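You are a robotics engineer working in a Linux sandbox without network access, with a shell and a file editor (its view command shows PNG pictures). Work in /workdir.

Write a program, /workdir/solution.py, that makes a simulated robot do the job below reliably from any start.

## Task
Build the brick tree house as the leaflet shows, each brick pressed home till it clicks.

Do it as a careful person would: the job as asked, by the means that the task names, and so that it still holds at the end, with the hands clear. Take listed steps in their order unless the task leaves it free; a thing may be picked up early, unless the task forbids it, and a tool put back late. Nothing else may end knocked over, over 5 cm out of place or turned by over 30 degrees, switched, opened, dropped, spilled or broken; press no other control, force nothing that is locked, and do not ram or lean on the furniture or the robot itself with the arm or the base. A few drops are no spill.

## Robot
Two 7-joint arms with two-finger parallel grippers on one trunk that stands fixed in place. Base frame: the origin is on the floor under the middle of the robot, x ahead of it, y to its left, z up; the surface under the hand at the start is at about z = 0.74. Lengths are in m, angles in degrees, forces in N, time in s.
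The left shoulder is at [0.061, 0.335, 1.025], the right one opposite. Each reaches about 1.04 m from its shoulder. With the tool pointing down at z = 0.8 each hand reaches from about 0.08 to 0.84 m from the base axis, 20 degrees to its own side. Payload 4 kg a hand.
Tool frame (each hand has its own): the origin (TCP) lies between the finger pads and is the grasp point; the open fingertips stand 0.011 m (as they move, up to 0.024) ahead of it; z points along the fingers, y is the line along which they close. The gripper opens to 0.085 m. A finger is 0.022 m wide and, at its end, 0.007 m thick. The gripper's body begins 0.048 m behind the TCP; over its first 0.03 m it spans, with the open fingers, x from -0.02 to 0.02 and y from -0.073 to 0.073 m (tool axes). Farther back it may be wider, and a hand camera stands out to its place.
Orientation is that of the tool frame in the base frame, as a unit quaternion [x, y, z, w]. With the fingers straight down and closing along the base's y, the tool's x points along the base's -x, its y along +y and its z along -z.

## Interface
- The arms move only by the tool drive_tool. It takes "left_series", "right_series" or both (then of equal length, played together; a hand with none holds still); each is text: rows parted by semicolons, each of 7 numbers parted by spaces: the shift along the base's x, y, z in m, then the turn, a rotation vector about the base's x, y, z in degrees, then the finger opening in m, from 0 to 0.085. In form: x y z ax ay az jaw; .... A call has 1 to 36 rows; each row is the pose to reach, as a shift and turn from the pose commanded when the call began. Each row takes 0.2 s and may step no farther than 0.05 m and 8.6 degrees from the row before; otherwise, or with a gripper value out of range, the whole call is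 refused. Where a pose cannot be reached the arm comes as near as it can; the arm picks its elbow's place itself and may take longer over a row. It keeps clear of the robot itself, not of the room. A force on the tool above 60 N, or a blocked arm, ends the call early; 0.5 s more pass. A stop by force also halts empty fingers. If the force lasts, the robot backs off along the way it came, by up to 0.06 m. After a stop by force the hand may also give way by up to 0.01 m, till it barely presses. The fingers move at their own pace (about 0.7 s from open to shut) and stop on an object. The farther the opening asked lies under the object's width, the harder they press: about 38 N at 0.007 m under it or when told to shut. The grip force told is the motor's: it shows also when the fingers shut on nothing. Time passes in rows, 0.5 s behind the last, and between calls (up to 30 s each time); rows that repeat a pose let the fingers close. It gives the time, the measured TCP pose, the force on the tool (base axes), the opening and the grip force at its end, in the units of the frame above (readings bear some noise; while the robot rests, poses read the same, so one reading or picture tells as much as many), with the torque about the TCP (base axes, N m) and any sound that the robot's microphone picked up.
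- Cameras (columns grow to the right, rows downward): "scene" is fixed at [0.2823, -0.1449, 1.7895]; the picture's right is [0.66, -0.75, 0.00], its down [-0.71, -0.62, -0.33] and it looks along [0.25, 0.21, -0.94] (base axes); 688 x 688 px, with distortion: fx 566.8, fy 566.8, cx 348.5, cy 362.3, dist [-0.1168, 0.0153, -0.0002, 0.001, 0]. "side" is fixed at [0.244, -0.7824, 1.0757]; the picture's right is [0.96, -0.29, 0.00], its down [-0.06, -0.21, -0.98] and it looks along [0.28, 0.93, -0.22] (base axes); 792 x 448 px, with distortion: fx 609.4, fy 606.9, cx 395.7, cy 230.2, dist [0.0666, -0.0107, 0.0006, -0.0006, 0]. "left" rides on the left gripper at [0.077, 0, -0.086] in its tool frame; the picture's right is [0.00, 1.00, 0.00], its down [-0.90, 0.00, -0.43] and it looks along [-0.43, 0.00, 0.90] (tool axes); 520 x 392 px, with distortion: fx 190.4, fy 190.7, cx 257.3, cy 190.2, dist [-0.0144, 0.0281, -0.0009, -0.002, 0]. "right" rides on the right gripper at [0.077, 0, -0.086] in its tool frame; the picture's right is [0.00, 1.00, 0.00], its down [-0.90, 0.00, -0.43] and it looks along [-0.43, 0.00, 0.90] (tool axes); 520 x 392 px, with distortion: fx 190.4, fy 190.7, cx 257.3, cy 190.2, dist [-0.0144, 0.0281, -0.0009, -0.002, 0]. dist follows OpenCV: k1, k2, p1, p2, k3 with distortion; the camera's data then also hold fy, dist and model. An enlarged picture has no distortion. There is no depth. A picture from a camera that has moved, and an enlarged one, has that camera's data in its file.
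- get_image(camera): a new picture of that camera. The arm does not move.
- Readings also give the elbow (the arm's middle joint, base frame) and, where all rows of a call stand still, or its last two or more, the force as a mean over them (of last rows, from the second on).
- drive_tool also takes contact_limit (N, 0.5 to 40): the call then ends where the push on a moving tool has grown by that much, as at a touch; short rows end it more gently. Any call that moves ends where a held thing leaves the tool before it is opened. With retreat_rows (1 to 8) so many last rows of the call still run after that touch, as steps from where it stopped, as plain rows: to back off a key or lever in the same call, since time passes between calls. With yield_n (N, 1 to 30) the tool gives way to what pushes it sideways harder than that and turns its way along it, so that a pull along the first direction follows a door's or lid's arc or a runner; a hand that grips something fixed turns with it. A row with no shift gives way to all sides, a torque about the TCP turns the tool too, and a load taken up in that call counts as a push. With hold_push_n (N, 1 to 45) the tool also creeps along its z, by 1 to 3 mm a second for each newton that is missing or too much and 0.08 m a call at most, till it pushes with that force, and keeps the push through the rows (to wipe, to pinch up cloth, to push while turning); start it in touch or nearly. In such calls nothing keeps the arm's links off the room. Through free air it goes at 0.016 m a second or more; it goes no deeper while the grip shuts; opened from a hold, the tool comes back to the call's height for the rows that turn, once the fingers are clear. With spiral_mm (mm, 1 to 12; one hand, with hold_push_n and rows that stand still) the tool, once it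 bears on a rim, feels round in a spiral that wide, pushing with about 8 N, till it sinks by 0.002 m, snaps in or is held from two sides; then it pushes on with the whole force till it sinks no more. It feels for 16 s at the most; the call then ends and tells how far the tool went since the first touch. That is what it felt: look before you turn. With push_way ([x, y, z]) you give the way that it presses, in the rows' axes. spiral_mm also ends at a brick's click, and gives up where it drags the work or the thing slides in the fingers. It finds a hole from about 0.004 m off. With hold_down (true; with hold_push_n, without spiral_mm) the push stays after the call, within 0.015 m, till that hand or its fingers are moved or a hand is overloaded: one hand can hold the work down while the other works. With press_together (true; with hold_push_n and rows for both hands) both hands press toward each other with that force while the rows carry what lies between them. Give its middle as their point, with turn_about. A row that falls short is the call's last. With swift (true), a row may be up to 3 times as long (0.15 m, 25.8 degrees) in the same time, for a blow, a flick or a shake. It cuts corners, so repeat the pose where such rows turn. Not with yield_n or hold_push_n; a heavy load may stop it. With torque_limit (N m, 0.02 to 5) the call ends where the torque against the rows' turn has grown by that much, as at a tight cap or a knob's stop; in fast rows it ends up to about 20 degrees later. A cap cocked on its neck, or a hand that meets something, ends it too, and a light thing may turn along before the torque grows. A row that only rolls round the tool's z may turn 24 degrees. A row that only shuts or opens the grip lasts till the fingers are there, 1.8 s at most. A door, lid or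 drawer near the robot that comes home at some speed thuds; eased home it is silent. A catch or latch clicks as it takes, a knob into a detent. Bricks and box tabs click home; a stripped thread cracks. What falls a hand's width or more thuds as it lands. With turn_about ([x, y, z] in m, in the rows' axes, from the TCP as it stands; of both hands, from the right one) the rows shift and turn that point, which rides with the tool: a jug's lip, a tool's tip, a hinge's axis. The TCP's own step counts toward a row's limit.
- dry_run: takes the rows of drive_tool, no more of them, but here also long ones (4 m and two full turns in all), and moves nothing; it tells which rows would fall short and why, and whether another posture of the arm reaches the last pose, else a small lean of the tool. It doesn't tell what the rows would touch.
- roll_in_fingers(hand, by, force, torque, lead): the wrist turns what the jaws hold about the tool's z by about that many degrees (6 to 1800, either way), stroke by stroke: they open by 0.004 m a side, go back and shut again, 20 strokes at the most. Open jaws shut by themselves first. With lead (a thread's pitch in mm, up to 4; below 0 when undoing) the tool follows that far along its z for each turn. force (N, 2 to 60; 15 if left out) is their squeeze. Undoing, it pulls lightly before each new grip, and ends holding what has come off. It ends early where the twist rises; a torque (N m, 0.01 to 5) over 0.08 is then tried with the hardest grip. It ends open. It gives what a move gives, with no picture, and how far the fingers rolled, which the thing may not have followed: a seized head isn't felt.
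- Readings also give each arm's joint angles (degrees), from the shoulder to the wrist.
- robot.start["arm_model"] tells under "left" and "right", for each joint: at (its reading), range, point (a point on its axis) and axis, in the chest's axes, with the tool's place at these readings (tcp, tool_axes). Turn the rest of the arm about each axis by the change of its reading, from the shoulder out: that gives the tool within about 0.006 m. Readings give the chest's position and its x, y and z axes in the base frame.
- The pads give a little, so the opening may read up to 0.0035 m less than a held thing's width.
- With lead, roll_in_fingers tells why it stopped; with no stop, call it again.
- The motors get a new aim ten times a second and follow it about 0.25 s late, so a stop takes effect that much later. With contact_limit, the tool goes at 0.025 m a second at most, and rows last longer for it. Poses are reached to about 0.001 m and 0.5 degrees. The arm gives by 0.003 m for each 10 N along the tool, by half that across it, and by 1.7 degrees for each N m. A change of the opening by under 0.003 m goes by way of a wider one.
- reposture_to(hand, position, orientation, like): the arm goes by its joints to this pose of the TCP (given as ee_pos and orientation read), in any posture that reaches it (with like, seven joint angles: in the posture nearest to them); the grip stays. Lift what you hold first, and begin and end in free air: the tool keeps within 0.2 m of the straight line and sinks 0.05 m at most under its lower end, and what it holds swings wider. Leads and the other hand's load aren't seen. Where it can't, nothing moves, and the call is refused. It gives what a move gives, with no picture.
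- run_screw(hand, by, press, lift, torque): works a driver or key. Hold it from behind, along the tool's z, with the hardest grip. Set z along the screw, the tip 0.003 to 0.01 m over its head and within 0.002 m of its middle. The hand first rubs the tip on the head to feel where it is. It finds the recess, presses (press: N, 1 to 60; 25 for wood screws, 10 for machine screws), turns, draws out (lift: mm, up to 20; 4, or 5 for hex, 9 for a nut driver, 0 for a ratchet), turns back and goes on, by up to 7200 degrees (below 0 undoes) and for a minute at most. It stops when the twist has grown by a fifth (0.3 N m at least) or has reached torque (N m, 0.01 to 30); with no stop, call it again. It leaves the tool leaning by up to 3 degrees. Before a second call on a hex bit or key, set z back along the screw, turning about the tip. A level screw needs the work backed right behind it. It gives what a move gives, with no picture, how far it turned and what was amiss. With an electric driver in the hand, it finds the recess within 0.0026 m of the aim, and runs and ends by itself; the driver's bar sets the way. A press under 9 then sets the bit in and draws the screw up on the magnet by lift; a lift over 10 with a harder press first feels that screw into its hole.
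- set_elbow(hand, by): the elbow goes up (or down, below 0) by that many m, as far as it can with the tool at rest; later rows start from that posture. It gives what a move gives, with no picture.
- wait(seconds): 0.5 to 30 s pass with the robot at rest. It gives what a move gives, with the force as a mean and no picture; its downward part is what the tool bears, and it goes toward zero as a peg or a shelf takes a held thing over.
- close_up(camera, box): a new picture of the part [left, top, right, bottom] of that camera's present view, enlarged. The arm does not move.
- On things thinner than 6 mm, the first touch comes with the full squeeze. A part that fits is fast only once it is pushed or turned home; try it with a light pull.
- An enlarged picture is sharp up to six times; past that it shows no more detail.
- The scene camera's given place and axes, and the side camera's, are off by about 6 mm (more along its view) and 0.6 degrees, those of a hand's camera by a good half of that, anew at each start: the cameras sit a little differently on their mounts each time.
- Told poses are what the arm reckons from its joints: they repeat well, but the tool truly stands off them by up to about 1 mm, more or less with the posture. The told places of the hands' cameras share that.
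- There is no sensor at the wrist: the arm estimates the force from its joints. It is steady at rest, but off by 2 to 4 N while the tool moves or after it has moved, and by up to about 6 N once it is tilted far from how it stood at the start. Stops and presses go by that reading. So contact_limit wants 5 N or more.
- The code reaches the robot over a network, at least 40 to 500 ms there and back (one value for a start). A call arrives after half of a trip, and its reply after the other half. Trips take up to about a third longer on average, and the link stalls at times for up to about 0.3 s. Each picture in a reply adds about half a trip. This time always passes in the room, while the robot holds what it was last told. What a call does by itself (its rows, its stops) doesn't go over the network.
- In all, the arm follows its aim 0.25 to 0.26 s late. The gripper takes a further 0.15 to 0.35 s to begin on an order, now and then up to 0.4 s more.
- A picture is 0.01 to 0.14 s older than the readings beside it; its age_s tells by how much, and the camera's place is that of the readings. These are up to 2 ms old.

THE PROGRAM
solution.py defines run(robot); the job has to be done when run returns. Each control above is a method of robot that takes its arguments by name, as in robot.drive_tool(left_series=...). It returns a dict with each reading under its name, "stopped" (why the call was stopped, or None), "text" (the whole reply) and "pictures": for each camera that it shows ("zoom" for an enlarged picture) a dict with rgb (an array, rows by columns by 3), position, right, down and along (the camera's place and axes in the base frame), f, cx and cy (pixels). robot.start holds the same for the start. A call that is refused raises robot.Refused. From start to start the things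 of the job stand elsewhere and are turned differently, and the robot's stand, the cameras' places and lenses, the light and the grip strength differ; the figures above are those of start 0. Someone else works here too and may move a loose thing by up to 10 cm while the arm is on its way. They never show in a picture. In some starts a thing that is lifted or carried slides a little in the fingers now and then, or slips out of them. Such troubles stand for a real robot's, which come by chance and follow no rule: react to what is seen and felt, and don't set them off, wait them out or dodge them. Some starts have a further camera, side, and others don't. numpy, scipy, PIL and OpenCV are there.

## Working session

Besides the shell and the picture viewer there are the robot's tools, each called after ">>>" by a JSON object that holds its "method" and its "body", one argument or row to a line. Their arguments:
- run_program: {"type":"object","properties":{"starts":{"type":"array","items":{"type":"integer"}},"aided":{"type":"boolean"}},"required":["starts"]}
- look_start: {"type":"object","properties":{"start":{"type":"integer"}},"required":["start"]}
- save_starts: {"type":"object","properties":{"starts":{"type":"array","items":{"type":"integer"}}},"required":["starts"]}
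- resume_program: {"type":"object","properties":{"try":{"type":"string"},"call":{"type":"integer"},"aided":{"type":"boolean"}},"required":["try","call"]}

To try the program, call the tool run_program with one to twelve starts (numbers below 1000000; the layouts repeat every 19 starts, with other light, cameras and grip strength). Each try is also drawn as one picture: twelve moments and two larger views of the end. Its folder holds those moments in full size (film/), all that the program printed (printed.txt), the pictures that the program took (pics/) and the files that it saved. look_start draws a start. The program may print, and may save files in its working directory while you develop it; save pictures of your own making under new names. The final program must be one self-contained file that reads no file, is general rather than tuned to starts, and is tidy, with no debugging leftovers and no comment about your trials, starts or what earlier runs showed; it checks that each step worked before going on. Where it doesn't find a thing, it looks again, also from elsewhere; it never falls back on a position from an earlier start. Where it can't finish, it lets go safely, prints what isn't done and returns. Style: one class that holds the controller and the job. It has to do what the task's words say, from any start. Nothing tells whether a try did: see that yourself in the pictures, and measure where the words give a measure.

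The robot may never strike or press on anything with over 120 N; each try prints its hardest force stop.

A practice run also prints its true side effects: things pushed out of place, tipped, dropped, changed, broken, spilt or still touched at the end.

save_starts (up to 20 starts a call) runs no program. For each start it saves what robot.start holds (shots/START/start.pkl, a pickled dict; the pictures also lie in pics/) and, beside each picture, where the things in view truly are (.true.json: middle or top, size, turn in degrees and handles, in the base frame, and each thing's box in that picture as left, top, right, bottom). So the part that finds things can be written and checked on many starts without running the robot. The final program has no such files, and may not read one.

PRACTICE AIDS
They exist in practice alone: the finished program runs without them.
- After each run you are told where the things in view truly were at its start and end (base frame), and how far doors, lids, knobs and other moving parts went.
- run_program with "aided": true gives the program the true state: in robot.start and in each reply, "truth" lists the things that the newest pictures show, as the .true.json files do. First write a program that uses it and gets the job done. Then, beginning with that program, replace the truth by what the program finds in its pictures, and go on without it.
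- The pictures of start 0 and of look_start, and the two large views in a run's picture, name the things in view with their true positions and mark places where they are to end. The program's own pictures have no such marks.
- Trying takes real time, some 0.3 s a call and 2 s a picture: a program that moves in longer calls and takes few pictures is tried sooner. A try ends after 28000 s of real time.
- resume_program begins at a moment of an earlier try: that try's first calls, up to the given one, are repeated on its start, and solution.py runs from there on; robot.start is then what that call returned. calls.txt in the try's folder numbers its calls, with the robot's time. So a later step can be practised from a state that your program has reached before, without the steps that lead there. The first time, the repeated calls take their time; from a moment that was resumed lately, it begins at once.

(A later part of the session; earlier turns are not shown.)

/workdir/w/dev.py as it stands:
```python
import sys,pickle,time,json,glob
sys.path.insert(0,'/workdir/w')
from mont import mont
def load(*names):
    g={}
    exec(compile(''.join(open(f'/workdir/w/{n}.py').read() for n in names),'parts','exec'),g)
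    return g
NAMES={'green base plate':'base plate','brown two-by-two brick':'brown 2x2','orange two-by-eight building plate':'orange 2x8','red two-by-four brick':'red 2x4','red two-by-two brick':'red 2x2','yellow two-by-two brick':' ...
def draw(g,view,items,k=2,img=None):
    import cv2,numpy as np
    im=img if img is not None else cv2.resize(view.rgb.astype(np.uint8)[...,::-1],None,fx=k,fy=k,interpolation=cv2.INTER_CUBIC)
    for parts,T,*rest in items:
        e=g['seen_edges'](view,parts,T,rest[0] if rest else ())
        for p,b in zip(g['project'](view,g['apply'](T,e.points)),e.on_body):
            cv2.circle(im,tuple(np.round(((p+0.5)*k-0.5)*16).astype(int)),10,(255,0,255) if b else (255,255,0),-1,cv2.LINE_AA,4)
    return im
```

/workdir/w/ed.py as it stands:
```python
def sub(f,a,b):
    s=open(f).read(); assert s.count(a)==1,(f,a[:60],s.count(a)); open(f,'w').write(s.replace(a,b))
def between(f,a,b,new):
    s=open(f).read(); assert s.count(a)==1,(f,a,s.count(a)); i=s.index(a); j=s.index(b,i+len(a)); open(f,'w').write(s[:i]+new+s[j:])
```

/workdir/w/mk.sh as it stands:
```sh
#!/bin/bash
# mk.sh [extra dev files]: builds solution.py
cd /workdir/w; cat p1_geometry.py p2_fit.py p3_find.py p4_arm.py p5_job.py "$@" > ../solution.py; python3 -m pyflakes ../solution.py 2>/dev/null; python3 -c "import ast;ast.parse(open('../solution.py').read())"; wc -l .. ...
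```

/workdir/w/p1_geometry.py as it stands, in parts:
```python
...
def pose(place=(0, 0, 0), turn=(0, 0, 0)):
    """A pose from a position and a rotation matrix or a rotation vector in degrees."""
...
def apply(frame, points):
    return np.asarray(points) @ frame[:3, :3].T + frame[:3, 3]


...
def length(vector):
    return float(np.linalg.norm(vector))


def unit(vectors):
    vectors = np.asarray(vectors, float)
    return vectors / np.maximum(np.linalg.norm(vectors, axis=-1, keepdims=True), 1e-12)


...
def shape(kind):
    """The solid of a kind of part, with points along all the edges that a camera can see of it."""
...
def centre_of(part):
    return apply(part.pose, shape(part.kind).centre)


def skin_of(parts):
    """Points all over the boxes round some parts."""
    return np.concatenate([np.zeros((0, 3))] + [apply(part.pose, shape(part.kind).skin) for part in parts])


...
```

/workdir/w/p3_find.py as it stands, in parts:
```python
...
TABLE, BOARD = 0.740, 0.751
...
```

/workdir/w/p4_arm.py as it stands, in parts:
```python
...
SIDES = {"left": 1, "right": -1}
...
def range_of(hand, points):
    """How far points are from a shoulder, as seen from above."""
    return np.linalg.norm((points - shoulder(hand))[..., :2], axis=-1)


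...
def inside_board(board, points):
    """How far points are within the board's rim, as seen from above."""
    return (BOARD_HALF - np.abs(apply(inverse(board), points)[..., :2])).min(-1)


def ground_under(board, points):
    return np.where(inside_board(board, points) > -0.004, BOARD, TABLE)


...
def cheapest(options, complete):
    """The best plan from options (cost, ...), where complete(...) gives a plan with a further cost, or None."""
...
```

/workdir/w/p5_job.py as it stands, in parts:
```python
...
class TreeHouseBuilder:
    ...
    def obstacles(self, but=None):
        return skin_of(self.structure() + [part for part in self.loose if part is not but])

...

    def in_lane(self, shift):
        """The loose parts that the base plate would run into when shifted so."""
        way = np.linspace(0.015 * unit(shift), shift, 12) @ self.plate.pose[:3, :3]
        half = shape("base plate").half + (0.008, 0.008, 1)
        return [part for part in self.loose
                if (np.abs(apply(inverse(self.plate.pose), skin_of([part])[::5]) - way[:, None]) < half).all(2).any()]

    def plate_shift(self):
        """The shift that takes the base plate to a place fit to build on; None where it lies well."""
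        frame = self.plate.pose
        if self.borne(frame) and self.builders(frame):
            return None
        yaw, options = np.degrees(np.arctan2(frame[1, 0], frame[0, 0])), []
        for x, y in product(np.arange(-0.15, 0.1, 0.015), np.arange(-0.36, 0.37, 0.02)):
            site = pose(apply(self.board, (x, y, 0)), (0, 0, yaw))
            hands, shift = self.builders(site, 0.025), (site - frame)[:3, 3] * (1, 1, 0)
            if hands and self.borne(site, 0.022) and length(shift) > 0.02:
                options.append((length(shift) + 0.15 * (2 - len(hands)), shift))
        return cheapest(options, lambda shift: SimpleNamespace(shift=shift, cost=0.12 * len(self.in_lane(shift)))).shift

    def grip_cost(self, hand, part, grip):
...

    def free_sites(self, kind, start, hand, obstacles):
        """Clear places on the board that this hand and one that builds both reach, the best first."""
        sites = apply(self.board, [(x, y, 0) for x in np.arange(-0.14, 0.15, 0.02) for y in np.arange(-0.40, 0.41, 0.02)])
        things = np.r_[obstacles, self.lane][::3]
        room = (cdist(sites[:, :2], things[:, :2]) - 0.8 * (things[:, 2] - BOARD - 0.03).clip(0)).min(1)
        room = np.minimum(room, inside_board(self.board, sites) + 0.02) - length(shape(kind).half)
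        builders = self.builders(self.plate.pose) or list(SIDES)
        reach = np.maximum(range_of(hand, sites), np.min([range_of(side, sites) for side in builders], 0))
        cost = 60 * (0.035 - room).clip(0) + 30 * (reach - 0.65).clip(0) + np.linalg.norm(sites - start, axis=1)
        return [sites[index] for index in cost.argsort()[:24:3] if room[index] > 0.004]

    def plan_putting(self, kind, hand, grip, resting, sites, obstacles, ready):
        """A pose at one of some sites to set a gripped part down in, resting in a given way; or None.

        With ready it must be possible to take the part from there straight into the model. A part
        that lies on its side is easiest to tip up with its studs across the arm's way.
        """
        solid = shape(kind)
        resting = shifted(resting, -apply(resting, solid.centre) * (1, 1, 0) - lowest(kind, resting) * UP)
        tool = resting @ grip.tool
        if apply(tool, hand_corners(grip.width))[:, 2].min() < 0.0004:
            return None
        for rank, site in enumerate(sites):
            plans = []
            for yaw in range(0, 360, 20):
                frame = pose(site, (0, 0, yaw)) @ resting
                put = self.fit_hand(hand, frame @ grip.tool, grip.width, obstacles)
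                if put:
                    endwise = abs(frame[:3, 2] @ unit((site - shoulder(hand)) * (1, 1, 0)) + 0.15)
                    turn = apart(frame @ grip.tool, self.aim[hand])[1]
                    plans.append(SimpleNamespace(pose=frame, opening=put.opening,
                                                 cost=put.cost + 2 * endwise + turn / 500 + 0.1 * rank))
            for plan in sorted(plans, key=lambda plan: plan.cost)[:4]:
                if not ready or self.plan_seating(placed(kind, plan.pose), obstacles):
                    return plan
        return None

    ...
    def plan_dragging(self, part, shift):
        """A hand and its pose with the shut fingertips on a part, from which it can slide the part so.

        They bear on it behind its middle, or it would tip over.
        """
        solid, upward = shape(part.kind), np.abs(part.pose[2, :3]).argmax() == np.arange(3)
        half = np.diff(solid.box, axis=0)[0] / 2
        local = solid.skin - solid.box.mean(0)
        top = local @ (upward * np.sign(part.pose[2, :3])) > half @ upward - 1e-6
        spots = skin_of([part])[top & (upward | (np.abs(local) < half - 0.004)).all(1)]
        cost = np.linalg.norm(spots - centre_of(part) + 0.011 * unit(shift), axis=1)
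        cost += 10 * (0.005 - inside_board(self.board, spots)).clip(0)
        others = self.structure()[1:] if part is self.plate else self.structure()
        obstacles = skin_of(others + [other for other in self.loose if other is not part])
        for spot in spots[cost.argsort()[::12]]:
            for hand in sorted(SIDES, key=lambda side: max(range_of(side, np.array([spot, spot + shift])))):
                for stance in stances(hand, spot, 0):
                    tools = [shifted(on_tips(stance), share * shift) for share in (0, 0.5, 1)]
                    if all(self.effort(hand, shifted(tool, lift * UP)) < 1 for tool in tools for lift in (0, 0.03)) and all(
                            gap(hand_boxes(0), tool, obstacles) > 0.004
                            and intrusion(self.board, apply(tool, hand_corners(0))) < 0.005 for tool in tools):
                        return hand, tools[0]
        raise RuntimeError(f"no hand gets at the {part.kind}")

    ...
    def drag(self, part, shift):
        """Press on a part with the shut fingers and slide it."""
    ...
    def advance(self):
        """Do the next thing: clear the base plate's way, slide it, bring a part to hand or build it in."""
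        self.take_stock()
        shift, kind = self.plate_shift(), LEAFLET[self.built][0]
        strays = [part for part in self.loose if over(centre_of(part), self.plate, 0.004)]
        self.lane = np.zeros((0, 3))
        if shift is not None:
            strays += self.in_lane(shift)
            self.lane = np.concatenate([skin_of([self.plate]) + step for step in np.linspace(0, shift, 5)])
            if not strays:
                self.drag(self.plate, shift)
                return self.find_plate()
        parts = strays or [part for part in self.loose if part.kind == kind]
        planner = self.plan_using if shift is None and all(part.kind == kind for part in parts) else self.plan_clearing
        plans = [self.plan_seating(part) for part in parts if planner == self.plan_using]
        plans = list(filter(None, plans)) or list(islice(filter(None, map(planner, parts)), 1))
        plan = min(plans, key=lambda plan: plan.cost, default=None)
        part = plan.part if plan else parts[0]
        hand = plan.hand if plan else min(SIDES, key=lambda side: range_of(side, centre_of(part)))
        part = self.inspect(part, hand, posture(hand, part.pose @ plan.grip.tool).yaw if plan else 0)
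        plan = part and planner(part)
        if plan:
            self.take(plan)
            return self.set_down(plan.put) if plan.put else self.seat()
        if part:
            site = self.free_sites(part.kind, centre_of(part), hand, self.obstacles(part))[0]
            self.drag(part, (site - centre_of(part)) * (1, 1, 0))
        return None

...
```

```bash
cd /workdir/w; cp p*.py bak/; cat > /tmp/ed1.py <<'E'
import sys; sys.path.insert(0,'/workdir/w')
from ed import *
f='p5_job.py'
between(f,'    def in_lane(self, shift):','    def plate_shift(self):','''    def in_lane(self, part, shift):
        """The other things that a part would run into when slid so."""
        footprint, way = KDTree(skin_of([part])[:, :2]), np.linspace(0.015 * unit(shift), shift, 12)
        return [other for other in (self.plate, *self.loose) if other is not part
                and footprint.query((skin_of([other])[::5] - way[:, None])[..., :2], distance_upper_bound=0.009)[0].min() < 1]

    def clearest(self, part, options, penalty):
        """The best shift for a part of some options (cost, shift), with a penalty for each thing in its lane."""
        return cheapest(options, lambda shift: SimpleNamespace(shift=shift, cost=penalty * len(self.in_lane(part, shift)))).shift

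''')
sub(f,"        return cheapest(options, lambda shift: SimpleNamespace(shift=shift, cost=0.12 * len(self.in_lane(shift)))).shift\n",
"""        return self.clearest(self.plate, options, 0.12)

    def part_shift(self, part, hand):
        \"\"\"A short shift that takes a part into the open and nearer to the arms, and not against the board's rim.\"\"\"
        start, options = centre_of(part), []
        for yaw, distance in product(range(0, 360, 20), (0.04, 0.07, 0.10)):
            way = pose(turn=(0, 0, yaw))[:3, 0]
            cost = self.rate_sites(part.kind, [start + distance * way], hand, self.obstacles(part))[1][0]
            uphill = ground_under(self.board, start + (distance + 0.02) * way) > ground_under(self.board, start)
            options.append((cost + 5 * distance + 100 * uphill, distance * way))
        return self.clearest(part, options, 5)
""")
between(f,'    def free_sites(self','    def plan_putting(self','''    def rate_sites(self, kind, sites, hand, obstacles):
        """The room that a part would have at some places, and a cost for little room and for a long reach."""
        sites, things = np.asarray(sites), np.r_[obstacles, self.lane][::3]
        room = (cdist(sites[:, :2], things[:, :2]) - 0.8 * (things[:, 2] - BOARD - 0.03).clip(0)).min(1)
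        room = np.minimum(room, inside_board(self.board, sites) + 0.02) - length(shape(kind).half)
        builders = self.builders(self.plate.pose) or list(SIDES)
        reach = np.maximum(range_of(hand, sites), np.min([range_of(side, sites) for side in builders], 0))
        return room, 60 * (0.035 - room).clip(0) + 30 * (reach - 0.65).clip(0)

    def free_sites(self, kind, start, hand, obstacles):
        """Clear places on the board that this hand and one that builds both reach, the best first."""
        sites = apply(self.board, [(x, y, 0) for x in np.arange(-0.14, 0.15, 0.02) for y in np.arange(-0.40, 0.41, 0.02)])
        room, cost = self.rate_sites(kind, sites, hand, obstacles)
        cost += np.linalg.norm(sites - start, axis=1)
        return [sites[index] for index in cost.argsort()[:24:3] if room[index] > 0.004]

''')
sub(f,"for share in (0, 0.5, 1)]","for share in np.linspace(0, 1, 6)]")
sub(f,"strays += self.in_lane(shift)","strays += self.in_lane(self.plate, shift)")
sub(f,"""            site = self.free_sites(part.kind, centre_of(part), hand, self.obstacles(part))[0]
            self.drag(part, (site - centre_of(part)) * (1, 1, 0))
""","""            self.drag(part, self.part_shift(part, hand))
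""")
E
python3 /tmp/ed1.py; cat ed.py; sed -n '/def in_lane/,/def grip_cost/p' p5_job.py; (timeout 400 python3 mock.py 0 1 2 3 4 5 6 7 8 9 > /tmp/m1.txt 2>&1 & timeout 400 python3 mock.py 10 11 12 13 14 15 16 17 18 > /tmp/m2.txt 2>&1; wait); cat /tmp/m1.txt /tmp/m2.txt | grep -v 'is built'
```

```text
def sub(f,a,b):
    s=open(f).read(); assert s.count(a)==1,(f,a[:60],s.count(a)); open(f,'w').write(s.replace(a,b))
def between(f,a,b,new):
    s=open(f).read(); assert s.count(a)==1,(f,a,s.count(a)); i=s.index(a); j=s.index(b,i+len(a)); open(f,'w').write(s[:i]+new+s[j:])
    def in_lane(self, part, shift):
        """The other things that a part would run into when slid so."""
        footprint, way = KDTree(skin_of([part])[:, :2]), np.linspace(0.015 * unit(shift), shift, 12)
        return [other for other in (self.plate, *self.loose) if other is not part
                and footprint.query((skin_of([other])[::5] - way[:, None])[..., :2], distance_upper_bound=0.009)[0].min() < 1]

    def clearest(self, part, options, penalty):
        """The best shift for a part of some options (cost, shift), with a penalty for each thing in its lane."""
        return cheapest(options, lambda shift: SimpleNamespace(shift=shift, cost=penalty * len(self.in_lane(part, shift)))).shift

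    def plate_shift(self):
        """The shift that takes the base plate to a place fit to build on; None where it lies well."""
        frame = self.plate.pose
        if self.borne(frame) and self.builders(frame):
            return None
        yaw, options = np.degrees(np.arctan2(frame[1, 0], frame[0, 0])), []
        for x, y in product(np.arange(-0.15, 0.1, 0.015), np.arange(-0.36, 0.37, 0.02)):
            site = pose(apply(self.board, (x, y, 0)), (0, 0, yaw))
            hands, shift = self.builders(site, 0.025), (site - frame)[:3, 3] * (1, 1, 0)
            if hands and self.borne(site, 0.022) and length(shift) > 0.02:
                options.append((length(shift) + 0.15 * (2 - len(hands)), shift))
        return self.clearest(self.plate, options, 0.12)

    def part_shift(self, part, hand):
        """A short shift that takes a part into the open and nearer to the arms, and not against the board's rim."""
        start, options = centre_of(part), []
        for yaw, distance in product(range(0, 360, 20), (0.04, 0.07, 0.10)):
            way = pose(turn=(0, 0, yaw))[:3, 0]
            cost = self.rate_sites(part.kind, [start + distance * way], hand, self.obstacles(part))[1][0]
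            uphill = ground_under(self.board, start + (distance + 0.02) * way) > ground_under(self.board, start)
            options.append((cost + 5 * distance + 100 * uphill, distance * way))
        return self.clearest(part, options, 5)

    def grip_cost(self, hand, part, grip):
0 4s rows 1103 l0 l0 l0 r0 l0 r15 l7 l0 l0 l15 l0 l22 l7 r0 r0
1 18s rows 1422 DRAG base plate [46. -2.] l0 l0 l0 l7 mv:r0 l0 l13 l15 l0 mv:r15 l0 mv:r0 l0 l0 mv:r0 l0 l7 l0 l0
2 9s rows 1275 DRAG base plate [93. -6.] l0 l0 l0 l0 r0 r0 r7 l0 l14 r19 l0 l8 l0 mv:l23 l0 l0
3 6s rows 1146 l0 l0 l7 l8 l15 l15 l15 l0 l14 mv:l0(brown 2x2 20.7) mv:l45(brown 2x2 6.7) l0 l7 l0 l0 l0 l7
4 12s rows 1230 mv:l0 DRAG base plate [70.  6.] l0 l0 l0 l7 l7 l0 l7 l0 l0 l15 l0 l0 l0 mv:r15 l0 mv:r8 l0
5 15s rows 1260 mv:l0 DRAG base plate [-78. -21.] l0 l0 l0 l0 l0 l0 l15 l0 l0 mv:r17 l0 l0 l0 l0 l7 mv:r15 l0
6 7s rows 1152 l0 l0 l0 l0 mv:r8 l0 l0 l0 l0 l15 mv:l16 l0 l8 mv:l15 l0 l0 l7 l0
7 28s rows 1483 l0 l0 l0 l0 mv:l23 l0 mv:r0 l0 l15 l0 l14 mv:r0 l0 mv:l14 l0 mv:l15 l0 l0 mv:r0 l0 l0
8 19s rows 1372 l0 l8 l0 r7 l8 mv:r0 l0 r18 mv:r15 l0 l7 l15 l0 mv:r7 l0 l0 l15 l8
9 16s rows 1335 mv:l0 mv:l0 mv:l0 DRAG base plate [ 97.4 -28. ] l0 l0 l0 l0 r7 l0 l0 l0 l0 l7 r0 l15 l0 l0 l0
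10 5s rows 1274 DRAG base plate [50. -5.] l0 l0 l0 l0 r8 l0 l0 l0 r7 r15 l0 l7 DRAG green 2x6 [-50.   86.6] l0 r8 l8
11 8s rows 1257 mv:l0 DRAG base plate [-77. 100.] l0 l0 l0 l0 mv:r15 l0 l8 l0 l0 l8 l0 l0 mv:r0 l0 l7 l0 l0
12 14s rows 1417 mv:l8 mv:l0 DRAG base plate [-226.4    6. ] l0 l0 l0 l0 r0 r8 r18 l0 r0 l0 l0 r0 mv:l30 l0 l0 r0
13 4s rows 1124 l0 l0 l0 l0 r7(orange 2x8 6.7) r0 l0 l0 r7 r20 l7 l19 l0 r15 l7
14 3s rows 1063 DRAG base plate [61. -2.] l0 l0 l0 l0 l15 l0 l7 l0 r0 r7 r0 l7 l0 l8 l0
15 11s rows 1398 DRAG base plate [61.  2.] l0 l0 l8 l8 r0 mv:r15 l0 r8 r22 r7 mv:r22 l0 l0 r0 l8 r0 l0
16 17s rows 1243 l0 l0 l0 l0 mv:l23 l0 r15 l0 l0 l7 mv:l22 l0 l0 l0 l0 l0 mv:l4 l0
17 4s rows 1139 DRAG base plate [-127. -118.] l0 l0 l0 r0 r15 r0 r0 l0 r20 l7 l7 l23 l0 r0 r0
18 14s rows 1326 DRAG base plate [-61.   4.] l0 l0 l0 l0 mv:r8 l0 l0 l0 l0 l7 l8 l8 mv:r23 l0 l0 l0 mv:r15 l0
```

```bash
cd /workdir/w; ./mk.sh trace.py
```

```text
1844 ../solution.py
```

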